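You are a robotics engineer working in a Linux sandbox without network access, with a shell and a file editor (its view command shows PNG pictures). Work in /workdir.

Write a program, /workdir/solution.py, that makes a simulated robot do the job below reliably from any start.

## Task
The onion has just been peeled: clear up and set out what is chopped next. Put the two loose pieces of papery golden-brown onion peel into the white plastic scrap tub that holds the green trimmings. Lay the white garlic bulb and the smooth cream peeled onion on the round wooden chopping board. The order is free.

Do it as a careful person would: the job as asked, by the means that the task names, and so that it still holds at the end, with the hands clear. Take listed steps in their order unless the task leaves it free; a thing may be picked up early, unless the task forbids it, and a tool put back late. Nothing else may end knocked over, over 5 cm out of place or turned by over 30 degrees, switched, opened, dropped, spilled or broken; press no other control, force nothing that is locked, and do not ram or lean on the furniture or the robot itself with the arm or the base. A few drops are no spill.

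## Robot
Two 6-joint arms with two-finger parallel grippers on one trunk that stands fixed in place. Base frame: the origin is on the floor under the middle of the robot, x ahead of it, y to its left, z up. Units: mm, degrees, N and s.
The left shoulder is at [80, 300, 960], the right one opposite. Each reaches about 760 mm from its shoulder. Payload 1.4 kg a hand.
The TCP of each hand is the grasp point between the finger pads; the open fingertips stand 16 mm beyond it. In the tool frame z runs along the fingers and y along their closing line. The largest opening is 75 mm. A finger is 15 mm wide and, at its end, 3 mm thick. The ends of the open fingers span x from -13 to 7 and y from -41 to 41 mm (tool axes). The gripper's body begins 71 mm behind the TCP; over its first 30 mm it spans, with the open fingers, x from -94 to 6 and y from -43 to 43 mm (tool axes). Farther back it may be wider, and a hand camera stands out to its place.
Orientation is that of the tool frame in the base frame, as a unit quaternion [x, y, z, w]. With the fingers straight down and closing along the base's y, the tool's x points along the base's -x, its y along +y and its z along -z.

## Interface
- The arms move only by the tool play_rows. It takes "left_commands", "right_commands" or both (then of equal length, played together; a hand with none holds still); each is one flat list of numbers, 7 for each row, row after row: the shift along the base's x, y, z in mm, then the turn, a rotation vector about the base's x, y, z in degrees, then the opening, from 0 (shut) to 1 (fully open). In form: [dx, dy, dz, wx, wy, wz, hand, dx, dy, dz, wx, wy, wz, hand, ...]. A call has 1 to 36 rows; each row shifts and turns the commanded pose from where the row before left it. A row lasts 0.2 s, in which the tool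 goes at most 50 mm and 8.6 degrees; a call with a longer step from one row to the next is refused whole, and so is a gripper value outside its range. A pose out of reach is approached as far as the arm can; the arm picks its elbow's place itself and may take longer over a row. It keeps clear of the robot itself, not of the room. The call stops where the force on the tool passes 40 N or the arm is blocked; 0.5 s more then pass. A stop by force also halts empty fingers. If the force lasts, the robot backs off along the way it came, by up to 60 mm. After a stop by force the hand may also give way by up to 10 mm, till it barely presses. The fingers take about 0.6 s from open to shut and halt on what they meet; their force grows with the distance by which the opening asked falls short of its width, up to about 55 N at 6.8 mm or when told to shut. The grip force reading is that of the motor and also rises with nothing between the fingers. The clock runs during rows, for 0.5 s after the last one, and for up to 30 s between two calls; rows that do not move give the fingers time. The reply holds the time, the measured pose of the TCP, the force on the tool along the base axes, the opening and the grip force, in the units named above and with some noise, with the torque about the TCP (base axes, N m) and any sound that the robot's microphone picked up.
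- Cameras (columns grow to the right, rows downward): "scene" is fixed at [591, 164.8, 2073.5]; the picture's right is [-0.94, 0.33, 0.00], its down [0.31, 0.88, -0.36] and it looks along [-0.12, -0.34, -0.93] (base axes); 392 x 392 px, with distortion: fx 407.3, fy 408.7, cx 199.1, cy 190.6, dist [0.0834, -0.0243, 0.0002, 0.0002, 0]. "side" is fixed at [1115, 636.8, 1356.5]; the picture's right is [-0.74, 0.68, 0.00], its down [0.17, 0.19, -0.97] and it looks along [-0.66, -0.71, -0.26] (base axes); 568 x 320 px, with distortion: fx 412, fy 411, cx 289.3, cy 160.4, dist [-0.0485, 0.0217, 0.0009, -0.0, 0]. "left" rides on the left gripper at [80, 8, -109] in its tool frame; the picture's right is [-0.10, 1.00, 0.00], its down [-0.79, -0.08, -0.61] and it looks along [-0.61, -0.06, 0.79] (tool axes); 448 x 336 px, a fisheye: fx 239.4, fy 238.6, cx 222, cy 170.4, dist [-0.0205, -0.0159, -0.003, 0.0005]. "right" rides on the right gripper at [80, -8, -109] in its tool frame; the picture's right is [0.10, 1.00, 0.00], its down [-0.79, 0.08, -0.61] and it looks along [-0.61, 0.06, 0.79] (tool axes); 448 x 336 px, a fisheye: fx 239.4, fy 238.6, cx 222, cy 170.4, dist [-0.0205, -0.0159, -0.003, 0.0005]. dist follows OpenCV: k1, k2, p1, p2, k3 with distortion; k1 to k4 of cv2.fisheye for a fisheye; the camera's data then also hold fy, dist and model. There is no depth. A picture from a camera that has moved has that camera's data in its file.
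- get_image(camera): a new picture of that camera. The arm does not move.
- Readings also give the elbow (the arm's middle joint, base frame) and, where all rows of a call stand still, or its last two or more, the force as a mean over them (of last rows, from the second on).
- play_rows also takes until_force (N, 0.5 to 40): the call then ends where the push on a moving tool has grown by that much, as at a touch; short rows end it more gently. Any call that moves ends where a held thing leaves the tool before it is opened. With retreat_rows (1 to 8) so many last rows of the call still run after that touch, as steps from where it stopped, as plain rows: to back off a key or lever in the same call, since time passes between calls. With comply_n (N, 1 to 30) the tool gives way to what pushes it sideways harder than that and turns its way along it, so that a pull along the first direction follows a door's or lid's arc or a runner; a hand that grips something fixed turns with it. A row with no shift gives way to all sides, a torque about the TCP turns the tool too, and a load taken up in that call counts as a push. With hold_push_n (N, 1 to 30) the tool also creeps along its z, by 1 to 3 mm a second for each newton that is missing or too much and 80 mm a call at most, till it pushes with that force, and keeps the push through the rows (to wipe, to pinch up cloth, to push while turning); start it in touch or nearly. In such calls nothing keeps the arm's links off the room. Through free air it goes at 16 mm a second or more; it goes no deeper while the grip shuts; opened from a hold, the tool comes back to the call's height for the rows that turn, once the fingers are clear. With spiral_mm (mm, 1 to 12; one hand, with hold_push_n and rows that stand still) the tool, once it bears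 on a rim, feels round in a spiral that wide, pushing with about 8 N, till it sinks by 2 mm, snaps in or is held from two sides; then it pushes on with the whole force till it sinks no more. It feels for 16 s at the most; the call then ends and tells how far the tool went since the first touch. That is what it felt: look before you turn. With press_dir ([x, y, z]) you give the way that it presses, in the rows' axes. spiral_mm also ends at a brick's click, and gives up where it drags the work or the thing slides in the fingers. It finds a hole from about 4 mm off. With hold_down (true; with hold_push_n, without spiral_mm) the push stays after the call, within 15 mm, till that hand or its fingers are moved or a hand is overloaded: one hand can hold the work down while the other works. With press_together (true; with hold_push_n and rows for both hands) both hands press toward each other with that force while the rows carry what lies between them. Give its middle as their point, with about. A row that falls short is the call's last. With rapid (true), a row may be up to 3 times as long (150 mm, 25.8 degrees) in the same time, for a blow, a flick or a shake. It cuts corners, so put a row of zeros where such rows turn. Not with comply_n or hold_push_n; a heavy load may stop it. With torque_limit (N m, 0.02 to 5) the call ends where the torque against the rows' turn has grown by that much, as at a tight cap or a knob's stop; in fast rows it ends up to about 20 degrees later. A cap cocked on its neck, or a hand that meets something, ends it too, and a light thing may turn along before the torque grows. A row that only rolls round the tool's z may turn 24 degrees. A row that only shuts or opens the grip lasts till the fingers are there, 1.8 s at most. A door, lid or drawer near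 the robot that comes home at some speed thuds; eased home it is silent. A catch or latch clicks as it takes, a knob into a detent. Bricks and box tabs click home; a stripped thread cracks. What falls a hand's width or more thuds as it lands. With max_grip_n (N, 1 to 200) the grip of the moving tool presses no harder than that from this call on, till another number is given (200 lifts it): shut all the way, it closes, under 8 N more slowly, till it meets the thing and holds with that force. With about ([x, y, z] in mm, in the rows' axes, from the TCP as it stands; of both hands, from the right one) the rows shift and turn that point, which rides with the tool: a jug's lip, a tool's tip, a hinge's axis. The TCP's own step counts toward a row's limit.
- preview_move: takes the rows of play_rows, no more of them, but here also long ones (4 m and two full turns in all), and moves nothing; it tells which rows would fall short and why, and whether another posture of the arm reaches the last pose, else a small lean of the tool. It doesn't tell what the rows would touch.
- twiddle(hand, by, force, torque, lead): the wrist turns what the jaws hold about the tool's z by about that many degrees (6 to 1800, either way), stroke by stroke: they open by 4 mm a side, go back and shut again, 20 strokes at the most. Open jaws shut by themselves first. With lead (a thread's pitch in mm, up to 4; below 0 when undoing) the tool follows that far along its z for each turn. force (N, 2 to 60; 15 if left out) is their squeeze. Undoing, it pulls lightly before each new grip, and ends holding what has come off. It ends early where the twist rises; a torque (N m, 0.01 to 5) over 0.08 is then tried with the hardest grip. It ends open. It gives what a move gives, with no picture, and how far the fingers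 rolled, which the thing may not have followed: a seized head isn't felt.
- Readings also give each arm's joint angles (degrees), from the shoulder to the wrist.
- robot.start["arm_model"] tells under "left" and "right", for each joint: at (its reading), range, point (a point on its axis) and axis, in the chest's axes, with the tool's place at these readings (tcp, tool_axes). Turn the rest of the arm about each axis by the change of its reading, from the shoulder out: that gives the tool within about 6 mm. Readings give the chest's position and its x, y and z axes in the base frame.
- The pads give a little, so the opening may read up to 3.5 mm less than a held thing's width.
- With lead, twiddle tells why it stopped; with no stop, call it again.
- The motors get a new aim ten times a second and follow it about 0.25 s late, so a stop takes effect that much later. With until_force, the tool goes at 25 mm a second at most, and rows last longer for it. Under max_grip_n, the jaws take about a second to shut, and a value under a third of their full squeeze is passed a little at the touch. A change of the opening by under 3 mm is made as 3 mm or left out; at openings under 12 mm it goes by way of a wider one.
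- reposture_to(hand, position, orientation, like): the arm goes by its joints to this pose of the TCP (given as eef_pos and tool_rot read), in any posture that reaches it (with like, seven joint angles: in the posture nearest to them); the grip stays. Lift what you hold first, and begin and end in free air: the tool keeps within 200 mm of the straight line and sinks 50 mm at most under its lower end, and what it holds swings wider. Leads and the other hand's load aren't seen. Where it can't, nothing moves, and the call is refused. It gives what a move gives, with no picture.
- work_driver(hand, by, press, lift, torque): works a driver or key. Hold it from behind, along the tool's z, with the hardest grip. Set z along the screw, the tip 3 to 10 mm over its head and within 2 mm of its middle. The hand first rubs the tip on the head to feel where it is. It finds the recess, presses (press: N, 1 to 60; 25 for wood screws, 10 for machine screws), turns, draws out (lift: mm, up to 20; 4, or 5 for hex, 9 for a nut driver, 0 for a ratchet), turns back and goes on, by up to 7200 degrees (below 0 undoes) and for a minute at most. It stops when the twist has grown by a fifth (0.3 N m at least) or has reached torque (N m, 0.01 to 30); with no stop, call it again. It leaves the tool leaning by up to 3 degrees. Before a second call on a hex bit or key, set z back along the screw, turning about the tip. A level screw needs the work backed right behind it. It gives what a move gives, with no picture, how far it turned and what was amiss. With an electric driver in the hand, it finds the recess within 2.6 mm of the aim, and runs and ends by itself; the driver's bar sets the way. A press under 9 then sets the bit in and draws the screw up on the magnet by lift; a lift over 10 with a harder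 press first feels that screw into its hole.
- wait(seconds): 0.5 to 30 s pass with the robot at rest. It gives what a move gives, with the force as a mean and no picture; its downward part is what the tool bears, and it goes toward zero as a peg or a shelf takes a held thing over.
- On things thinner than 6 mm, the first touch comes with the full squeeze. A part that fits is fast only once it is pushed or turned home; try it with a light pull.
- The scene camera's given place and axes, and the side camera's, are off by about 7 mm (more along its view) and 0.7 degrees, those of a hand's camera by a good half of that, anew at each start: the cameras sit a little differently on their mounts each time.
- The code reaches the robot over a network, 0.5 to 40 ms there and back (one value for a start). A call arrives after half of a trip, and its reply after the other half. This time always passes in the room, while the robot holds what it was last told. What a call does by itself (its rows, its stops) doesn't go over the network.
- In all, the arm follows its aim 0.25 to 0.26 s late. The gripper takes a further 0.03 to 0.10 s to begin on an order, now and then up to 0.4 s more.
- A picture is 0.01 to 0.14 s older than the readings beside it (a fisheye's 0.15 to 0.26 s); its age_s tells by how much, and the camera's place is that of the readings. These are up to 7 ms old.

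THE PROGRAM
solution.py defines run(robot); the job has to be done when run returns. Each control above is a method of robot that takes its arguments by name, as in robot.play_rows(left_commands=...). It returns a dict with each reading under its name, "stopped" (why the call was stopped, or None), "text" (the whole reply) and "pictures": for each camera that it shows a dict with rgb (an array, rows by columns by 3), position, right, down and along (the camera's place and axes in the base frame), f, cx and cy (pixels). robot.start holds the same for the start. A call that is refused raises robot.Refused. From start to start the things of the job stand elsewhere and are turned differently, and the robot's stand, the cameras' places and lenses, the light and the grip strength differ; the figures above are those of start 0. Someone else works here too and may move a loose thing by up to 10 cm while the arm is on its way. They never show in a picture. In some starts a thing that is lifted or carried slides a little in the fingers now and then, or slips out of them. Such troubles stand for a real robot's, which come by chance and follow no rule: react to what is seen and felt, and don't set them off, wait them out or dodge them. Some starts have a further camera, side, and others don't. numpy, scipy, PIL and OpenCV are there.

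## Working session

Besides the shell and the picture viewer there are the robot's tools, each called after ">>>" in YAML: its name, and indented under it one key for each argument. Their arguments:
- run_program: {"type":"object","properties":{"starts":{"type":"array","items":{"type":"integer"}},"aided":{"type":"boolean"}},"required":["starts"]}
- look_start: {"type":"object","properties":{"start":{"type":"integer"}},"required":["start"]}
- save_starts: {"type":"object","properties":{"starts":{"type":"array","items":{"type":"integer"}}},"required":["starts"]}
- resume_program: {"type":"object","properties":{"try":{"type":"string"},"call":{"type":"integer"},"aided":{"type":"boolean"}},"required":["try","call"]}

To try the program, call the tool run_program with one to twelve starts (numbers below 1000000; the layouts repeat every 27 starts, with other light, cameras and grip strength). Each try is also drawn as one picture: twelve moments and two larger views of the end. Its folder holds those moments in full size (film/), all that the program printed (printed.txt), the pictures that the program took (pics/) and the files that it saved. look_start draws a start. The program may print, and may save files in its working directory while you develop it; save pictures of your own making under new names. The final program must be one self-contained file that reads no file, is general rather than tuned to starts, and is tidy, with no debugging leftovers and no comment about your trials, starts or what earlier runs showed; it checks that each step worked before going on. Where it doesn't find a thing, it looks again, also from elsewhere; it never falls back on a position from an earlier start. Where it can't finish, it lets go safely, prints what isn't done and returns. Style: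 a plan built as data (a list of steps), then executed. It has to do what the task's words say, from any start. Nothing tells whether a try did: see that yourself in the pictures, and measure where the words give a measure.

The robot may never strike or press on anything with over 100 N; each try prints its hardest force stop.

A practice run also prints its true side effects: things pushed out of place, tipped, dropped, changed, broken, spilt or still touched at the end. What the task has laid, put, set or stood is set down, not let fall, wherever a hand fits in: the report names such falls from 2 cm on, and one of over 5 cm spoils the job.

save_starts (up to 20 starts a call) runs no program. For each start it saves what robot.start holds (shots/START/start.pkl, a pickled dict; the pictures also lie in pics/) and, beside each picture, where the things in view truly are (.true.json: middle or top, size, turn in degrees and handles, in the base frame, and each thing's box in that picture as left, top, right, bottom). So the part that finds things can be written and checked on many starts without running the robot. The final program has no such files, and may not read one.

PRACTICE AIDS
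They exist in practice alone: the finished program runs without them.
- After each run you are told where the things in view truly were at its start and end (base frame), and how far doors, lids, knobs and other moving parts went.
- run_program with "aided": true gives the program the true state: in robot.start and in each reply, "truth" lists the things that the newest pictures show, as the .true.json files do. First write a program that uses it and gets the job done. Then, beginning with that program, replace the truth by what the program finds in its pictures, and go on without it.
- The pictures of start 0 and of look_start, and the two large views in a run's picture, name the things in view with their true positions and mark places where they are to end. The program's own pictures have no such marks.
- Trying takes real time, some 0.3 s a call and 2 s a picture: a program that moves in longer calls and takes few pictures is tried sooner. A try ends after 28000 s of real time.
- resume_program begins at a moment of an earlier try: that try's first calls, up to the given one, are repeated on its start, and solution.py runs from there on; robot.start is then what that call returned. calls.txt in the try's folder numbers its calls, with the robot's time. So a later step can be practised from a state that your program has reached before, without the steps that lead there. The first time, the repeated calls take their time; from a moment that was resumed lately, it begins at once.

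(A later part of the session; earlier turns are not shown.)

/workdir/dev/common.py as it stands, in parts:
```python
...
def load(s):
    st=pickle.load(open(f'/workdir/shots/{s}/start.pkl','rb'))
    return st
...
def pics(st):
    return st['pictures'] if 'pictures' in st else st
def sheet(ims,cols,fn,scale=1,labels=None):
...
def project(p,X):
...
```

View /tmp/a.png

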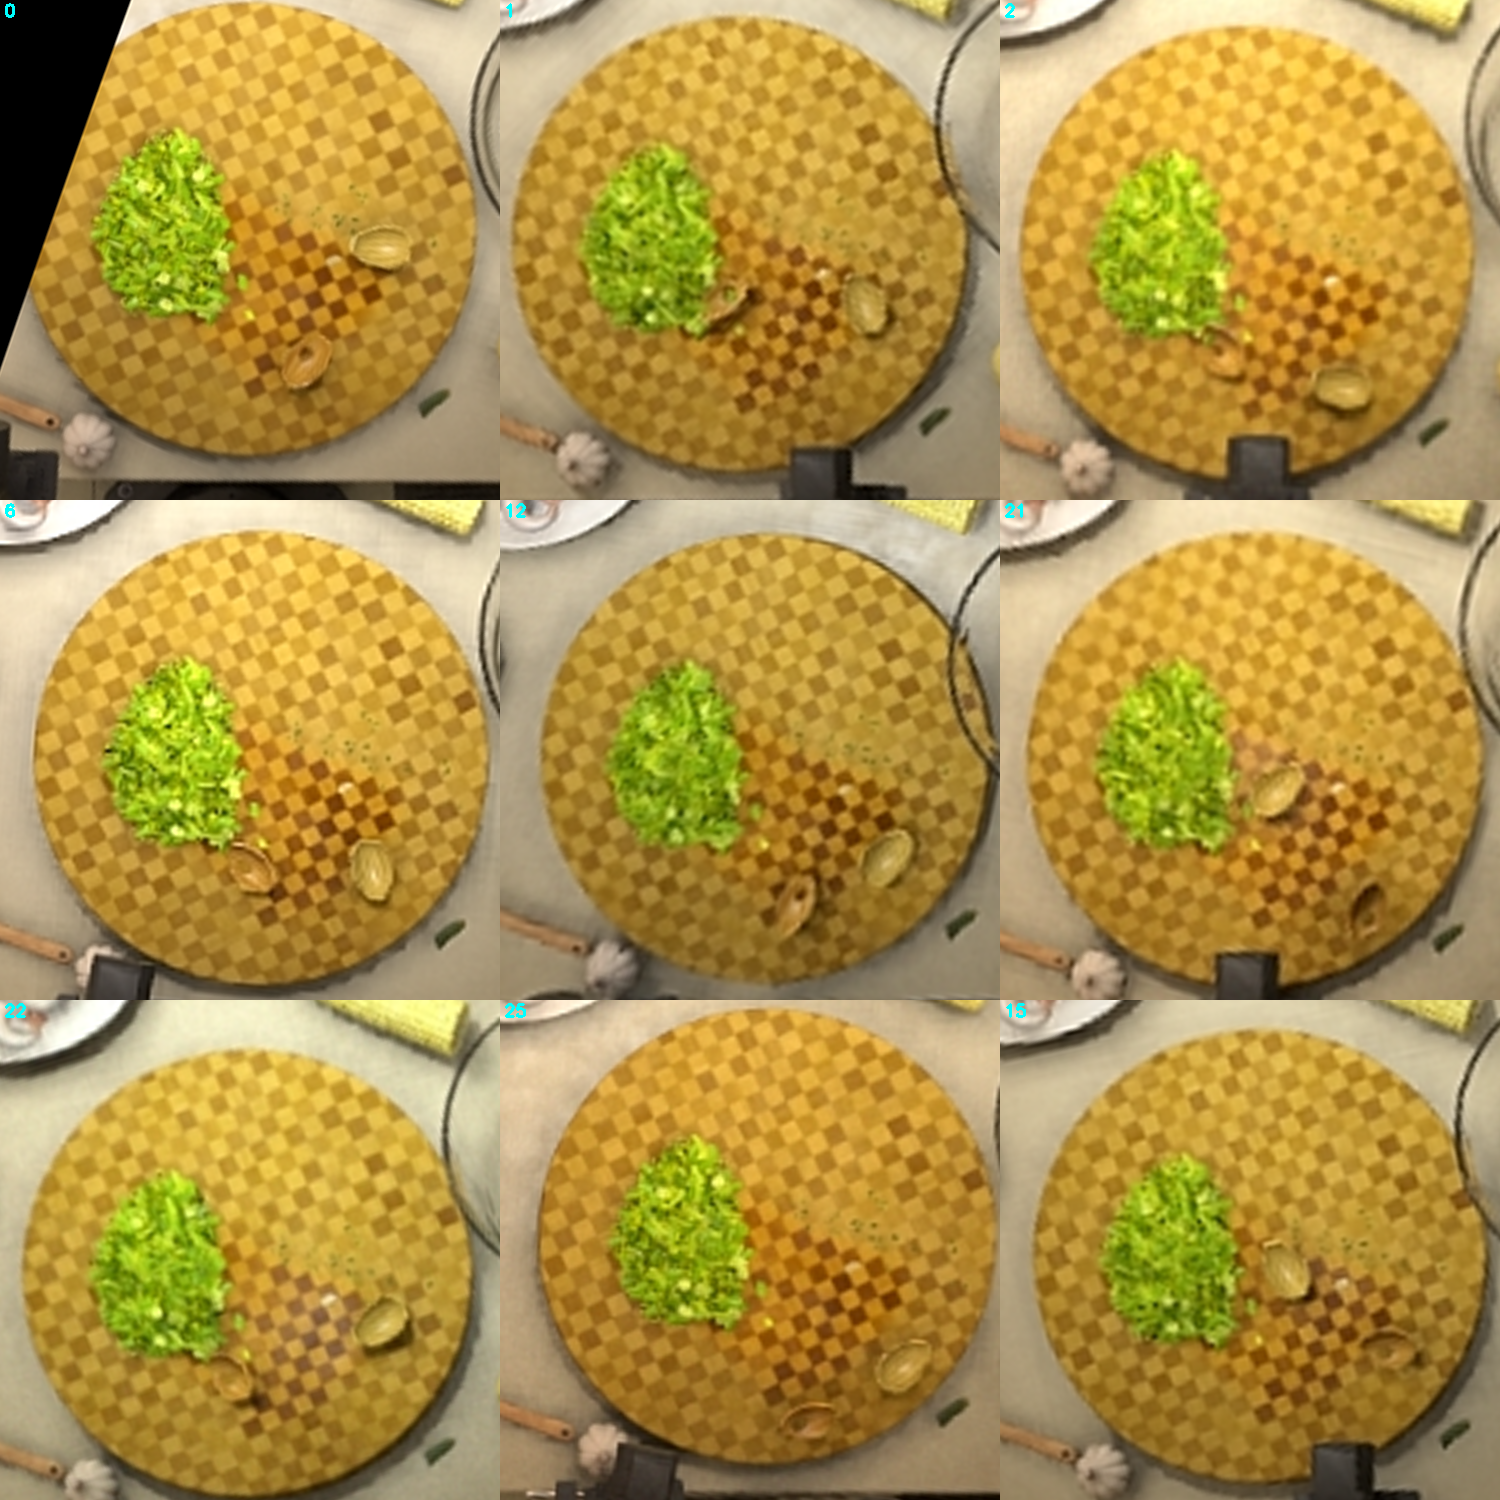

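View /tmp/b.png

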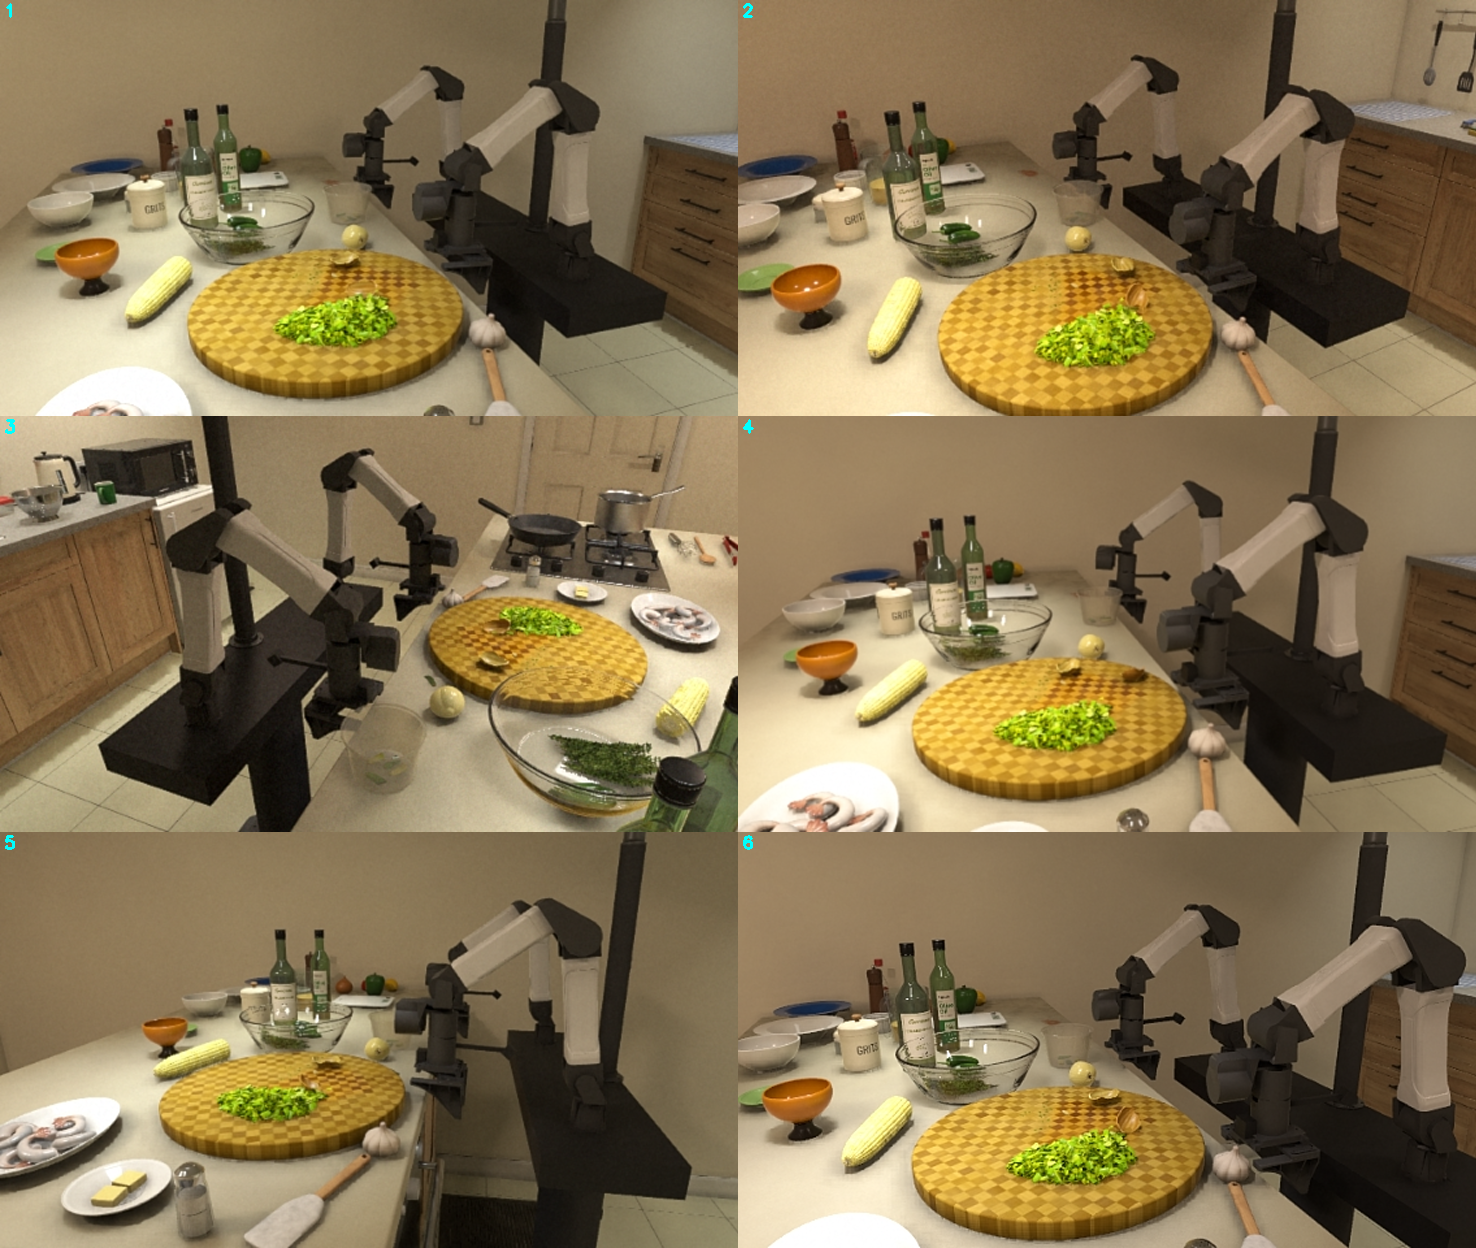

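```bash
cd /workdir/dev; python3 -c "
from common import *
from scipy.spatial.transform import Rotation as Ro
ims=[]
for s,h in [(5,'left'),(3,'right'),(0,'right'),(0,'left'),(6,'left'),(6,'right')]:
    st=load(s);p=pics(st)['side']; T=np.array(st[h+'_eef_pos']);R=Ro.from_quat(st[h+'_tool_rot']).as_matrix()
    c=project(p,T+R@[-10,0,-100]); 
    d=np.linalg.norm(T-p['position']); k=d/p['f']*1.5
    M=np.array([[k,0,250-k*c[0]],[0,k,250-k*c[1]]])
    im=cv2.warpAffine(p['rgb'],M,(500,500),flags=cv2.INTER_CUBIC)
    im=(255*(im/255.)**0.55).astype(np.uint8)
    for q in [[0,0,0],[80,8 if h=='left' else -8,-109],[-94,43,-71],[-94,-43,-71],[6,43,-71],[6,-43,-71],[0,41,16],[0,-41,16]]:
        u=M@np.r_[project(p,T+R@q),1]; cv2.circle(im,(int(u[0]),int(u[1])),3,(255,0,0),-1)
    ims.append(im)
sheet(ims,3,'/tmp/a.png')
sheet([pics(load(s))[h]['rgb'] for s,h in [(0,'left'),(0,'right'),(7,'left'),(8,'left')]],2,'/tmp/b.png',1.5)
for s in (0,1,2): print(load(s)['arm_model']['left'])
"
```

```text
{'at': [0.38, 4.85, 0.0, 87.5, 87.77, 90.15, -0.23], 'range': [[-148.0, 173.0], [-88.0, 118.0], [0.0, 0.0], [2.0, 175.0], [-88.0, 88.0], [2.0, 178.0], [-118.0, 118.0]], 'point': [[60.0, 300.0, -40.9], [80.0, 299.8, 0.0], [80.0, 299.8, 0.0], [102.3, 299.7, 263.1], [349.5, 298.1, 313.0], [388.9, 297.8, 238.9], [349.3, 298.2, 203.7]], 'axis': [[0.0, 0.0, -1.0], [0.0066, 1.0, 0.0], [0.0, 0.0, 0.0], [0.0066, 1.0, 0.0], [0.0066, 1.0, 0.0], [1.0, -0.0066, -0.002], [0.002, -0.0026, 1.0]], 'slides': [False, False, False, False, False, False, False], 'tcp': [305.1, 299.0, 72.8], 'tool_axes': [[-0.9999, 0.0106, 0.002], [0.0106, 0.9999, 0.0026], [-0.002, 0.0026, -1.0]]}
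{'at': [0.34, 7.95, 0.0, 118.39, 53.72, 90.44, -0.2], 'range': [[-148.0, 173.0], [-88.0, 118.0], [0.0, 0.0], [2.0, 175.0], [-88.0, 88.0], [2.0, 178.0], [-118.0, 118.0]], 'point': [[60.0, 300.0, -40.9], [80.0, 299.9, 0.0], [80.0, 299.9, 0.0], [116.5, 299.6, 261.5], [349.4, 298.3, 164.6], [388.8, 298.1, 90.6], [349.3, 298.6, 55.3]], 'axis': [[0.0, 0.0, -1.0], [0.0059, 1.0, 0.0], [0.0, 0.0, 0.0], [0.0059, 1.0, 0.0], [0.0059, 1.0, 0.0], [1.0, -0.0059, -0.001], [0.001, -0.0077, 1.0]], 'slides': [False, False, False, False, False, False, False], 'tcp': [305.2, 300.0, -75.6], 'tool_axes': [[-1.0, 0.0094, 0.001], [0.0094, 0.9999, 0.0077], [-0.001, 0.0077, -1.0]]}
{'at': [0.2, 8.03, 0.0, 118.43, 53.68, 90.28, -0.22], 'range': [[-148.0, 173.0], [-88.0, 118.0], [0.0, 0.0], [2.0, 175.0], [-88.0, 88.0], [2.0, 178.0], [-118.0, 118.0]], 'point': [[60.0, 300.0, -40.9], [80.0, 299.9, 0.0], [80.0, 299.9, 0.0], [116.9, 299.8, 261.4], [349.6, 299.0, 164.0], [388.9, 298.9, 89.9], [349.3, 299.2, 54.7]], 'axis': [[0.0, 0.0, -1.0], [0.0034, 1.0, 0.0], [0.0, 0.0, 0.0], [0.0034, 1.0, 0.0], [0.0034, 1.0, 0.0], [1.0, -0.0034, -0.0025], [0.0025, -0.0049, 1.0]], 'slides': [False, False, False, False, False, False, False], 'tcp': [305.0, 300.1, -76.1], 'tool_axes': [[-1.0, 0.0073, 0.0026], [0.0074, 1.0, 0.0049], [-0.0025, 0.0049, -1.0]]}
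```

View /tmp/a.png

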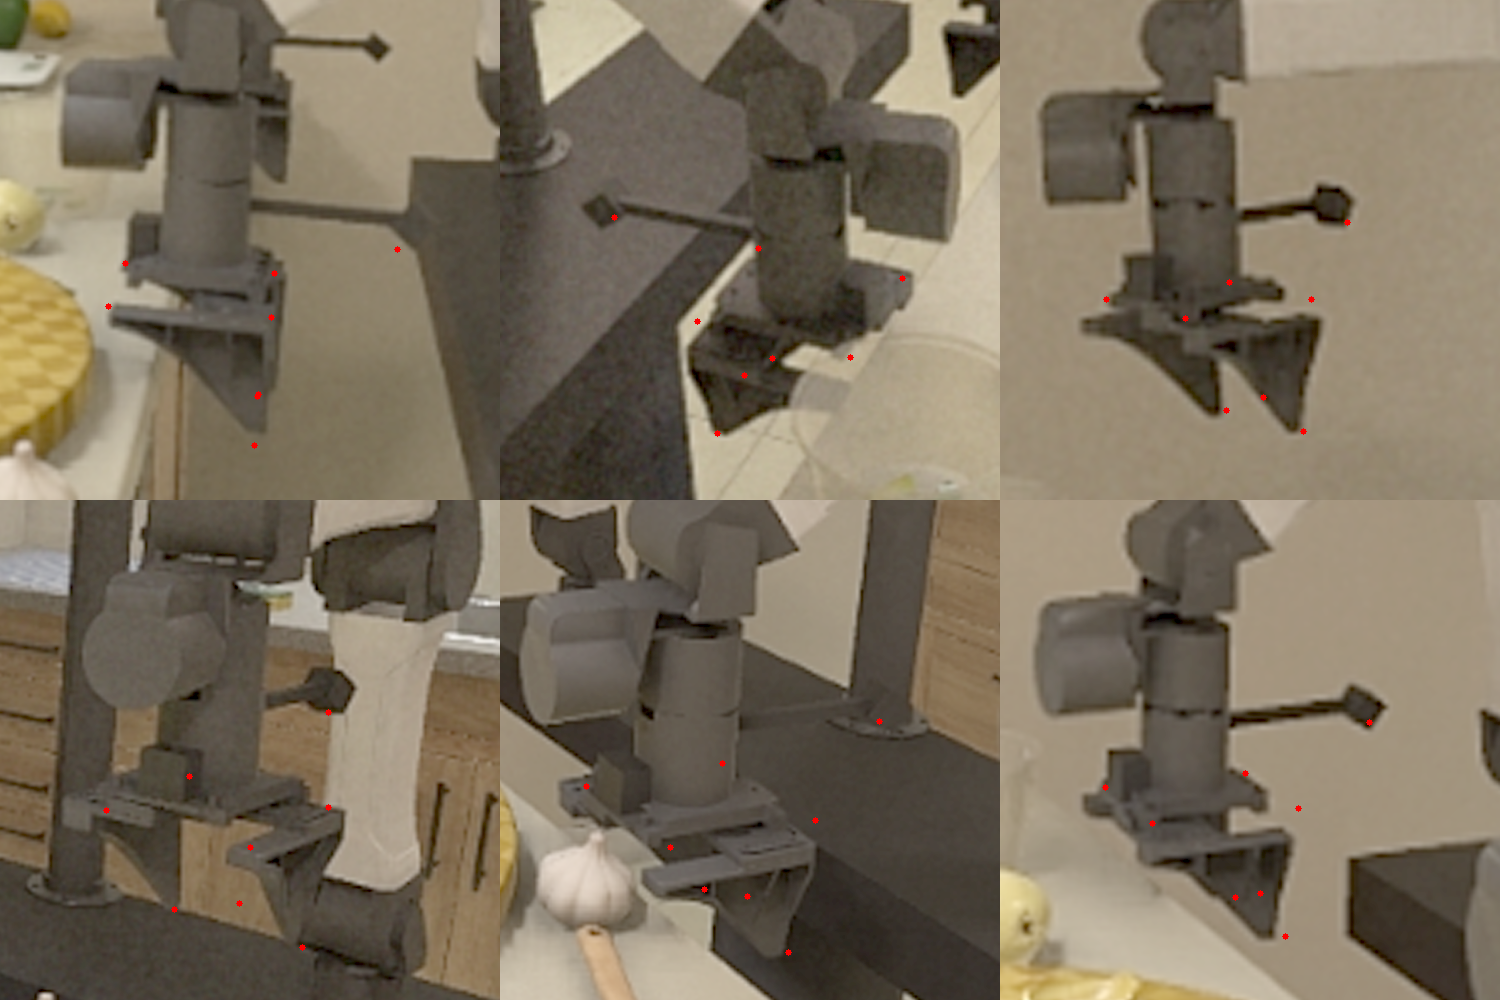

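View /tmp/b.png

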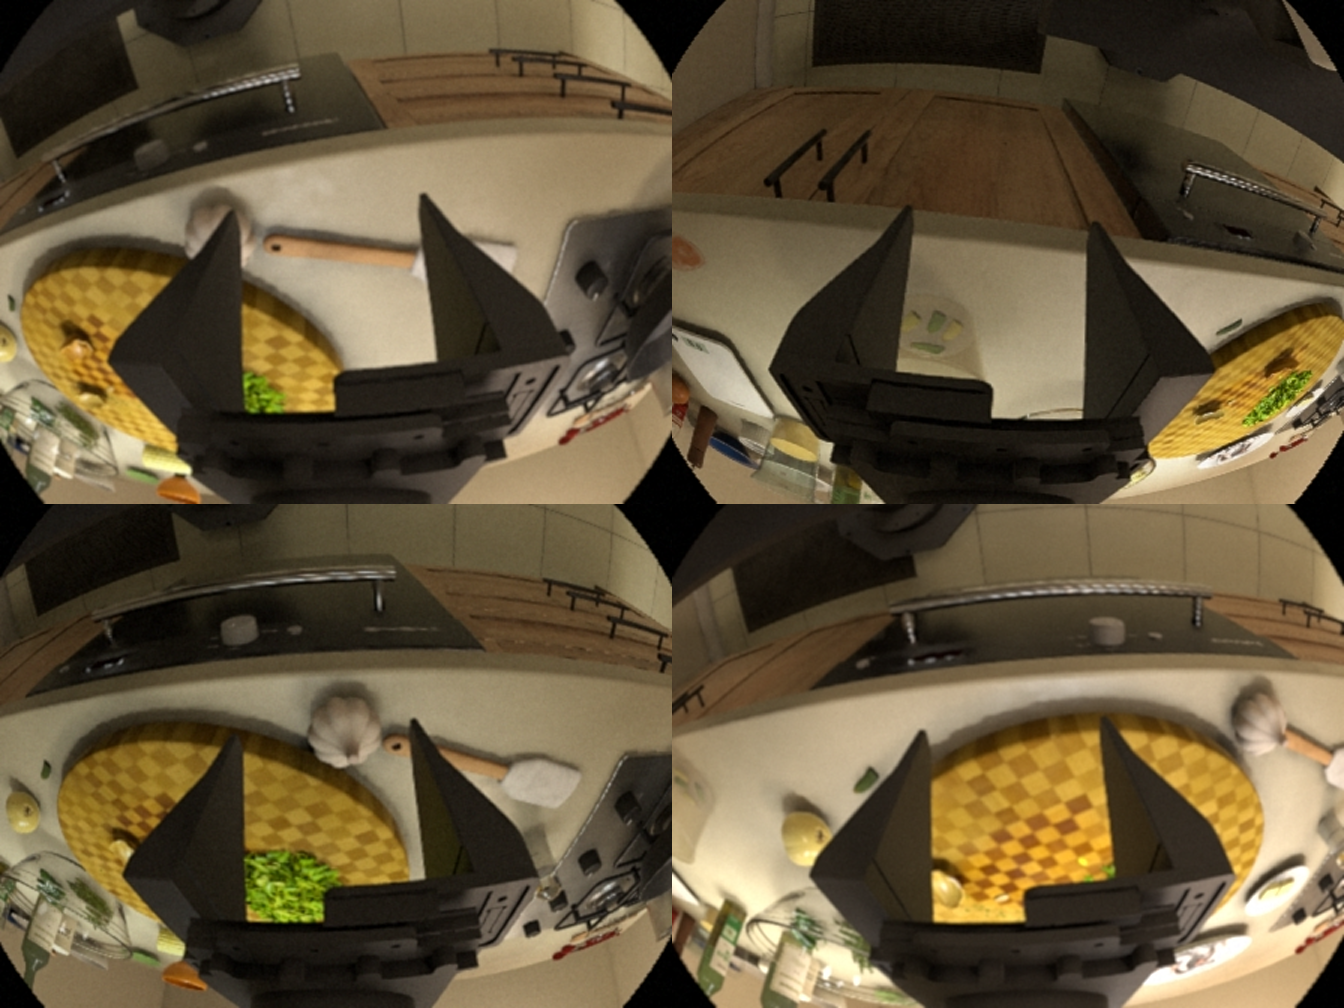

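```bash
cd /workdir/dev; cat > kin.py <<'E'
import numpy as np
from scipy.spatial.transform import Rotation as Ro
SIDE={'left':1,'right':-1}
def joints(hand,p,R):
    """p (...,3), R (...,3,3) -> joints (...,5): shoulder, elbow, pitch, side, roll ; stretch"""
    w=p+R@np.array([-44.3,0,-166.0])-np.array([60,300*SIDE[hand],960.])
    phi=np.arctan2(w[...,1],w[...,0]); z0=np.zeros_like(phi)
    u=np.stack([np.cos(phi),np.sin(phi),z0],-1); n=np.stack([-np.sin(phi),np.cos(phi),z0],-1)
    zt=R[...,2]; zu=(zt*u).sum(-1); zn=(zt*n).sum(-1)
    pitch=np.arctan2(zu,zt[...,2])%(2*np.pi)
    r=np.hypot(w[...,0],w[...,1])-20-74.1*np.sin(pitch); h=w[...,2]-74.1*np.cos(pitch)
    d=np.hypot(r,h); L1,L2=264.0,252.2
    bend=np.arccos(np.clip((d*d-L1*L1-L2*L2)/(2*L1*L2),-1,1))
    sh=np.arctan2(r,h)-np.arctan2(L2*np.sin(bend),L1+L2*np.cos(bend))
    el=bend+np.radians(13.76)
    a=np.cross(zt,n); a/=np.linalg.norm(a,axis=-1,keepdims=True)
    roll=np.arctan2((R[...,1]*a).sum(-1),-(R[...,0]*a).sum(-1))
    return np.degrees(np.stack([phi,sh,el,pitch-sh-el,np.arcsin(zn),roll],-1)),d
def orient(yaw,tilt=0,lean=0):
    """yaw: heading of the hand (tool -x) ; tilt outward about the closing line; lean about heading"""
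    D=np.diag([-1.,1,-1])
    e=np.stack(np.broadcast_arrays(yaw,-np.asarray(tilt),lean),-1).astype(float)
    return Ro.from_euler('ZYX',e.reshape(-1,3),degrees=True).as_matrix().reshape(e.shape[:-1]+(3,3))@D
def ok(hand,p,R,m=0):
    q,d=joints(hand,p,R)
    return (d<510-m)&(abs(q[...,3])<88-m)&(abs(q[...,5])<118-m)&(q[...,2]<175)&(abs(q[...,4])<80)
E
python3 -c "
from common import *
from kin import *
np.set_printoptions(precision=1,suppress=True,linewidth=200)
for s in (0,1,22,3):
  st=load(s)
  for h in ('left','right'):
    print(joints(h,np.array(st[h+'_eef_pos']),Ro.from_quat(st[h+'_tool_rot']).as_matrix()),st[h+'_joint angles'])
for z in (955,1000,1050,1100,1150):
  print('z',z)
  for yaw in (0,30,60,90):
    out=[]
    for tilt in (-20,-10,0,10,20,30,40,50,60):
        r=np.arange(200,800,5.); p=np.stack([60+r,300+0*r,z+0*r],-1)
        o=ok('left',p,np.broadcast_to(orient(yaw,tilt),(len(r),3,3)),3)
        out.append((int(r[o].min()),int(r[o].max())) if o.any() else None)
    print(' yaw',yaw,out)
"
```

```text
(array([-0.3,  4.9, 87.5, 87.8,  0.1,  0.2]), np.float64(413.1520945544975)) [0.4, 4.8, 0.0, 87.5, 87.8, 90.1, -0.2]
(array([-36.1,   1.4,  90.8,  87.5,   0.1, -35.7]), np.float64(404.06326445774937)) [-36.2, 1.4, 0.0, 90.8, 87.6, 89.8, -35.8]
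(array([ -0.2,   8.1, 118.3,  53.7,   0.3,   0.2]), np.float64(315.9598670244314)) [0.3, 8.0, 0.0, 118.4, 53.7, 90.4, -0.2]
(array([ -0.2,   8.1, 118.5,  54.1,   0.3,  -0.4]), np.float64(315.45211536437057)) [-0.3, 8.0, 0.0, 118.5, 54.2, 89.6, -0.4]
(array([61.7, 23.3, 98. , 58.2,  0.3, 61.5]), np.float64(382.8603675229957)) [-61.7, 23.3, 0.0, 98.0, 58.2, 90.3, -61.5]
(array([ -0.3,   7.9, 118.3,  53.5,   0.3,  -0.3]), np.float64(315.8845075500352)) [-0.2, 7.9, 0.0, 118.4, 53.5, 89.7, -0.2]
(array([-10.8,   7.3, 118.3,  54.8,  -0.4, -10.8]), np.float64(316.1919533321554)) [10.9, 7.3, 0.0, 118.3, 54.9, 89.6, 10.9]
(array([ 11. ,   7.7, 118.8,  53.3,   0.1,  10.9]), np.float64(314.38039314349317)) [11.0, 7.6, 0.0, 118.8, 53.4, 89.9, 10.9]
z 955
 yaw 0 [(200, 210), (200, 315), (200, 400), (200, 465), (200, 505), (200, 555), (200, 600), (200, 645), (200, 685)]
 yaw 30 [(200, 240), (200, 330), (200, 405), (200, 465), (200, 500), (200, 540), (200, 580), (200, 625), (200, 660)]
 yaw 60 [(200, 320), (200, 375), (200, 420), (200, 455), (200, 485), (200, 505), (200, 530), (200, 550), (200, 575)]
 yaw 90 [(200, 435), (200, 440), (200, 440), (200, 440), (200, 430), (200, 420), (205, 395), None, None]
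z 1000
 yaw 0 [None, None, (200, 330), (200, 425), (200, 480), (200, 530), (200, 580), (200, 625), (200, 670)]
 yaw 30 [None, None, (200, 335), (200, 420), (200, 475), (200, 515), (200, 560), (200, 600), (200, 645)]
 yaw 60 [None, (200, 260), (200, 350), (200, 400), (200, 445), (200, 480), (200, 505), (200, 530), (200, 555)]
 yaw 90 [(200, 360), (200, 370), (200, 370), (200, 365), (200, 350), None, None, None, None]
z 1050
 yaw 0 [None, None, None, (200, 330), (200, 440), (200, 490), (200, 545), (200, 595), (200, 645)]
 yaw 30 [None, None, None, (205, 310), (200, 425), (200, 480), (200, 525), (200, 570), (200, 620)]
 yaw 60 [None, None, None, None, (220, 345), (200, 415), (205, 465), (220, 495), (235, 525)]
 yaw 90 [None, None, None, None, None, None, None, None, None]
z 1100
 yaw 0 [None, None, None, None, (235, 330), (200, 445), (200, 500), (200, 560), (200, 615)]
 yaw 30 [None, None, None, None, None, (200, 425), (200, 480), (200, 535), (200, 585)]
 yaw 60 [None, None, None, None, None, None, None, (290, 435), (285, 485)]
 yaw 90 [None, None, None, None, None, None, None, None, None]
z 1150
 yaw 0 [None, None, None, None, None, (270, 325), (200, 445), (200, 510), (200, 570)]
 yaw 30 [None, None, None, None, None, None, (220, 425), (200, 480), (200, 540)]
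 yaw 60 [None, None, None, None, None, None, None, None, None]
 yaw 90 [None, None, None, None, None, None, None, None, None]
```

```bash
cd /workdir; cat > dev/explore1.py <<'E'
import pickle
def run(robot):
    st=robot.start; log=[]
    T=st['truth']; print(type(T), T if not isinstance(T,list) else len(T))
    cmd={h:[np.array(st[h+'_eef_pos']),Ro.from_quat(st[h+'_tool_rot']).as_matrix()] for h in SIDE}
    def move(h,p,R,g=1.0,step=30):
        p=np.array(p,float); p0,R0=cmd[h]; w=Ro.from_matrix(R@R0.T).as_rotvec(degrees=True)
        n=int(max(1,np.ceil(np.linalg.norm(p-p0)/step),np.ceil(np.linalg.norm(w)/6)))
        rows=[*((p-p0)/n),*(w/n),g]*n+[0,0,0,0,0,0,g]*2
        r=robot.play_rows(**{h+'_commands':[float(a) for a in rows]}); cmd[h]=[p,R]
        e=Ro.from_matrix(Ro.from_quat(r[h+'_tool_rot']).as_matrix()@R.T).as_rotvec(degrees=True)
        print(h,p.round(),'err',(np.array(r[h+'_eef_pos'])-p).round(1),e.round(1),r['stopped'],r[h+'_contact_force'],list(r['pictures']),r['t'])
        return r
    def snap(c,tag):
        r=robot.get_image(camera=c); log.append((tag,c,r)); return r
    for h in SIDE:
        p=cmd[h][0].copy(); p[2]=1010; r=move(h,p,orient(0,0))
    print(r['text'])
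    for h in SIDE:
        s=SIDE[h]; move(h,[60+280*np.cos(.9),s*(300+280*np.sin(.9)),1080],orient(s*50,25))
    r=snap('scene','clear'); print(r['text']); print(r.keys())
    th=r['truth']; th=th['things'] if isinstance(th,dict) and 'things' in th else th
    get=lambda n:[np.array(t['centre']) for t in th if t['name']==n]
    for tgt in get('onion peel')+get('garlic bulb')+get('peeled onion')+get('scrap tub'):
        h='left' if tgt[1]>0 else 'right'; s=SIDE[h]; S=np.array([60,300*s]); v=tgt[:2]-S; rr=np.linalg.norm(v); u=v/rr; az=np.degrees(np.arctan2(u[1],u[0]))
        for z,tilt,rmax,dy in [(1080,30,455,0),(1050,30,480,0),(1050,40,530,25),(1035,40,550,-25)]:
            xy=S+u*min(rr,rmax); 
            if not ok(h,np.r_[xy,z],orient(az+dy,tilt)): print('no ik'); 
            move(h,[*xy,z],orient(az+dy,tilt)); snap(h,str(tgt))
        move(h,[60+300,s*300,1080],orient(0,25))
    snap('scene','end')
    pickle.dump((st,log),open('log.pkl','wb'))
E
cat dev/kin.py dev/explore1.py > solution.py
```

```text
(no output)
```

>>> run_program:
  starts: [1]
  aided: true

```text
start 1: the program ran to its end; ended at 69 s after 51 calls; force stops 0; side effects: none; picture: runs/003_start1/film.png
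truly, at the start (base frame, mm): onion peel middle [578.0, 411.0, 950.0], turned 137.0 degrees; scrap tub middle [478.0, -86.0, 952.0], turned -162.0 degrees; onion peel middle [575.0, 275.0, 951.0], turned -158.0 degrees; garlic bulb middle [420.0, 560.0, 936.0], turned -90.0 degrees; round chopping board middle [636.0, 400.0, 925.0], turned -155.0 degrees; peeled onion middle [512.0, 118.0, 936.0], turned -89.0 degrees; green onion trimming middle [460.0, 206.0, 912.0], turned -55.0 degrees; dishwasher start button middle [392.0, 170.0, 771.0], slid to -0.0 (shut 0.0, open 2.0); dishwasher program dial middle [383.0, 450.0, 777.0], turned to 0.0 degrees (shut 0.0, open 240.0); dishwasher power button middle [392.0, 510.0, 771.0], slid to -0.0 (shut 0.0, open 2.0); green onion trimming middle [457.0, -89.0, 916.0], turned -77.0 degrees; green onion trimming middle [491.0, -110.0, 916.0], turned -152.0 degrees; green onion trimming middle [474.0, -70.0, 916.0], turned -67.0 degrees; green onion trimming middle [492.0, -69.0, 916.0], turned -82.0 degrees; kitchen scale tare button middle [604.0, -575.0, 929.0], slid to -0.0 (shut 0.0, open 2.0); bag of flour middle [619.0, -335.0, 614.0], turned -85.0 degrees
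truly, at the end (base frame, mm): onion peel middle [578.0, 411.0, 950.0], turned 137.0 degrees; scrap tub middle [478.0, -86.0, 952.0], turned -162.0 degrees; onion peel middle [575.0, 275.0, 951.0], turned -158.0 degrees; garlic bulb middle [420.0, 560.0, 936.0], turned -90.0 degrees; round chopping board middle [636.0, 400.0, 925.0], turned -155.0 degrees; peeled onion middle [512.0, 118.0, 936.0], turned -89.0 degrees; green onion trimming middle [460.0, 206.0, 912.0], turned -55.0 degrees; green onion trimming middle [491.0, -110.0, 916.0], turned -152.0 degrees; green onion trimming middle [457.0, -89.0, 916.0], turned -77.0 degrees; green onion trimming middle [474.0, -70.0, 916.0], turned -67.0 degrees; green onion trimming middle [492.0, -69.0, 916.0], turned -82.0 degrees; dishwasher start button middle [392.0, 170.0, 771.0], slid to -0.0 (shut 0.0, open 2.0); kitchen scale tare button middle [604.0, -575.0, 929.0], slid to -0.0 (shut 0.0, open 2.0); olive oil bottle middle [770.0, -260.0, 1054.0], turned -170.0 degrees; kitchen scale middle [690.0, -520.0, 919.0], turned -90.0 degrees; lid middle [770.0, -260.0, 1191.0], turned -170.0 degrees
truly, parts that move: dishwasher start button slides from 0 (shut) to 2 (open) mm: -0 at the start, -0 to -0 on the way, -0 at the end; dishwasher program dial turns from 0 (shut) to 240 (open) degrees: 0 at the start, 0 to 0 on the way, 0 at the end; dishwasher power button slides from 0 (shut) to 2 (open) mm: -0 at the start, -0 to -0 on the way, -0 at the end; kitchen scale tare button slides from 0 (shut) to 2 (open) mm: -0 at the start, -0 to -0 on the way, -0 at the end; hob front left knob turns from 0 (shut) to 160 (open) degrees: 0 at the start, 0 to 0 on the way, 0 at the end; hob back left knob turns from 0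 (shut) to 160 (open) degrees: 0 at the start, 0 to 0 on the way, 0 at the end
ht [ 234. -519. 1080.] err [-3.2  2.4 -1.7] [0.3 0.7 0.2] None [-0.2, 2.1, -2.1] [] 9.8
taken
dict_keys(['stopped', 'text', 'taken', 'truth', 'pictures'])
left [ 505.  395. 1080.] err [-1.3 -0.2  2. ] [ 0.1 -0.3  0.5] None [-5.6, -1.9, -3.8] [] 12.8
left [ 529.  401. 1050.] err [-1.6  0.2  5.6] [ 0.3 -0.5  0.4] None [-0.9, -0.2, 0.5] [] 14.2
left [ 578.  411. 1050.] err [-4.8  1.5  1.6] [-0.   0.5 -0.3] None [-6.1, -0.8, -3.3] [] 16.2
left [ 578.  411. 1035.] err [-0.2 -1.7  2.1] [ 0.3 -0.   0.3] None [-6.0, -2.1, -2.7] [] 19.0
left [ 360.  300. 1080.] err [ 3.4 -0.1 -2.6] [-0.1 -0.8 -0.2] None [2.4, 1.1, 1.3] [] 21.7
left [ 514.  278. 1080.] err [-3.6  0.5  0.2] [-0.1 -0.4  0.3] None [-3.7, 0.2, -2.2] [] 23.9
left [ 539.  277. 1050.] err [-3.2 -0.6  4.8] [-0.  -0.7  0.2] None [0.7, 1.0, 2.1] [] 25.3
left [ 575.  275. 1050.] err [-3.2  1.8  2.2] [ 0.   0.2 -0.1] None [-3.1, 1.0, -1.6] [] 27.3
left [ 575.  275. 1035.] err [-0.3 -1.7  2.3] [ 0.3 -0.6  0.3] None [-5.7, -0.4, -2.4] [] 30.1
left [ 360.  300. 1080.] err [ 0.8 -0.8 -2.1] [-0.1 -0.1 -0. ] None [-0.9, 0.8, -1.4] [] 32.6
left [ 420.  560. 1080.] err [ 1.7 -3.4 -0.2] [ 0.3 -0.4 -0.6] None [-3.8, -3.2, -4.1] [] 35.4
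left [ 420.  560. 1050.] err [ 2.  -0.9 -6. ] [-0.4  0.5 -0.3] None [4.3, 3.6, 1.8] [] 36.6
left [ 420.  560. 1050.] err [-0.3  2.1 -4.5] [-0.6  0.4 -0.4] None [2.9, 2.6, 2.7] [] 38.6
left [ 420.  560. 1035.] err [-1.  -1.2  0. ] [ 0.4 -0.5  0.2] None [-3.2, -3.3, -3.3] [] 41.4
left [ 360.  300. 1080.] err [ 3.8  0.2 -3.7] [-0.1  0.4 -0.4] None [-0.6, 0.2, -3.0] [] 44.3
left [ 482.  130. 1080.] err [1.2 1.7 1.4] [-0.1 -0.4  0.5] None [-5.9, 3.1, -4.1] [] 46.7
left [ 505.  121. 1050.] err [-1.2  1.4  5.1] [-0.1 -0.5  0.5] None [1.0, -0.4, 1.8] [] 48.1
left [ 512.  118. 1050.] err [ 1.4  1.  -6.6] [ 0.2  1.1 -0.6] None [3.7, -0.5, 0.3] [] 50.1
left [ 512.  118. 1035.] err [-1.2 -1.   0.1] [-0.1 -0.6 -0.1] None [-4.9, 1.2, -2.7] [] 52.8
left [ 360.  300. 1080.] err [ 3.9 -1.6 -1.3] [-0.3  0.2 -0.9] None [-0.6, 0.1, -1.0] [] 55.6
right [ 465.  -93. 1080.] err [ 1.2 -3.3  3.3] [ 0.2 -0.3 -0.9] None [-1.6, -1.2, -0.2] [] 60.0
right [ 478.  -86. 1050.] err [ 0.2 -2.3  8.1] [ 0.3 -0.7 -0.8] None [0.8, 0.4, 2.0] [] 61.3
right [ 478.  -86. 1050.] err [ 1.3  1.4 -4.7] [-0.2  0.9 -0.3] None [3.2, 1.7, 1.6] [] 63.3
right [ 478.  -86. 1035.] err [ 0.2 -1.   2.5] [ 0.4 -0.1  0.1] None [-0.9, -0.7, -1.0] [] 66.1
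right [ 360. -300. 1080.] err [ 1.2 -1.2 -4.1] [-0.1  0.8 -0.2] None [0.2, 0.6, -3.5] [] 68.9
```

```bash
cd /workdir; ls runs/003_start1 runs/003_start1/pics | head -30; head -c 2500 runs/003_start1/printed.txt; cd dev; python3 -c "
from common import *
st,log=pickle.load(open('../runs/003_start1/log.pkl','rb'))
ims=[r['pictures'][c]['rgb'] for t,c,r in log if c!='scene']
sheet([ims[i] for i in (0,1,2,3,4,5,6,7,9,13,16,17)],4,'/tmp/a.png',1)
"
```

```text
runs/003_start1:
calls.txt
film
film.png
log.pkl
pics
printed.txt
solution.py

runs/003_start1/pics:
000_left.json
000_left.png
000_right.json
000_right.png
000_scene.json
000_scene.png
000_side.json
000_side.png
006_scene.json
006_scene.png
008_left.json
008_left.png
010_left.json
010_left.png
013_left.json
013_left.png
015_left.json
015_left.png
019_left.json
019_left.png
<class 'list'> 16
left [ 305.  300. 1010.] err [ 1.5 -0.9 -3.7] [ 0.5  0.6 -0.3] None [-0.6, -0.1, -1.5] [] 2.0
right [ 302. -300. 1010.] err [ 0.  -0.4 -4.5] [0.2 0.5 0.1] None [-1.2, 0.0, -1.9] [] 3.9
t: 3.9
left_eef_pos: [306.7, 299.2, 1006.4]
left_tool_rot: [0.003, 1.0, 0.004, -0.005]
left_contact_force: [0.6, 0.1, -2.4]
left_mean force: [0.05, 0.14, -1.58]
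left_moment: [-0.01, -0.02, -0.03]
left_width: 75.1
left_gripper_force: 0.1
left_joint angles: [0.5, 4.7, 0.0, 93.7, 82.1, 90.5, 0.1]
left_elbow: [102.1, 300.0, 1222.9]
right_eef_pos: [302.5, -300.7, 1005.5]
right_tool_rot: [-0.001, 1.0, 0.002, -0.004]
right_contact_force: [-1.2, 0.0, -1.9]
right_mean force: [-0.85, -0.13, -2.2]
right_moment: [0.0, -0.03, -0.02]
right_width: 75.1
right_gripper_force: 0.1
right_joint angles: [-0.3, 3.7, 0.0, 95.0, 81.7, 89.8, -0.3]
right_elbow: [97.1, -300.2, 1223.0]
right joints allow a turn about the tool's z of: [120.0, -120.0]
chest position: [0.0, 0.1, 960.2]
chest axes: [[1.0, 0.0, 0.0], [0.0, 1.0, 0.0], [0.0, 0.0, 1.0]]
left [ 234.  519. 1080.] err [-4.3 -2.4 -3.5] [-0.   0.8  0. ] None [-1.3, -2.1, -2.9] [] 6.8
right [ 234. -519. 1080.] err [-3.2  2.4 -1.7] [0.3 0.7 0.2] None [-0.2, 2.1, -2.1] [] 9.8
taken
dict_keys(['stopped', 'text', 'taken', 'truth', 'pictures'])
left [ 505.  395. 1080.] err [-1.3 -0.2  2. ] [ 0.1 -0.3  0.5] None [-5.6, -1.9, -3.8] [] 12.8
left [ 529.  401. 1050.] err [-1.6  0.2  5.6] [ 0.3 -0.5  0.4] None [-0.9, -0.2, 0.5] [] 14.2
left [ 578.  411. 1050.] err [-4.8  1.5  1.6] [-0.   0.5 -0.3] None [-6.1, -0.8, -3.3] [] 16.2
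left [ 578.  411. 1035.] err [-0.2 -1.7  2.1] [ 0.3 -0.   0.3] None [-6.0, -2.1, -2.7] [] 19.0
left [ 360.  300. 1080.] err [ 3.4 -0.1 -2.6] [-0.1 -0.8 -0.2] None [2.4, 1.1, 1.3] [] 21.7
left [ 514.  278. 1080.] err [-3.6  0.5  0.2] [-0.1 -0.4  0.3] None [-3.7, 0.2, -2.2] [] 23.9
left [ 539.  277. 1050.] err [-3.2 -0.6  4.8] [-0.  -0.7  0.2] None [0.7, 1.0, 2.1] [] 25.3
left [ 575.  275. 1050.] err [-3.2  1.8  2.2] [ 0.   0.2 -0.1] None [-3.1, 1.0, -1.6] [] 27.3
left [ 575.  275. 1035.] err [-0.3 -1.7  2.3] [ 0.3 -0.6  0.3] None [-5.7, -0.4, -2.4] [] 30.1
left [ 360.  300. 1080.] err [ 0.8 -0.8 -2.1] [-0.1 -0.1 -0. ] None [-0.9, 0.8, -1.4] [] 32.6
left [ 420.  560. 1080.] err [ 1.7 -3.4 -0.2] [ 0.3 -0.4 -0.6] None [-3.8, -3.2, -4.1] [] 35.4
left [ 420.  560. 1050.] err [ 2.  -0.9 -6. ] [-0.4  0.5 -0.3] None [4.3, 3.6, 1.8] [] 36.6
left [ 420.  560. 1050.] err [-0.3  2.1 -4.5] [-0.6  0.4 -0.4] None [2.9, 2.6, 2.7] [] 38
```

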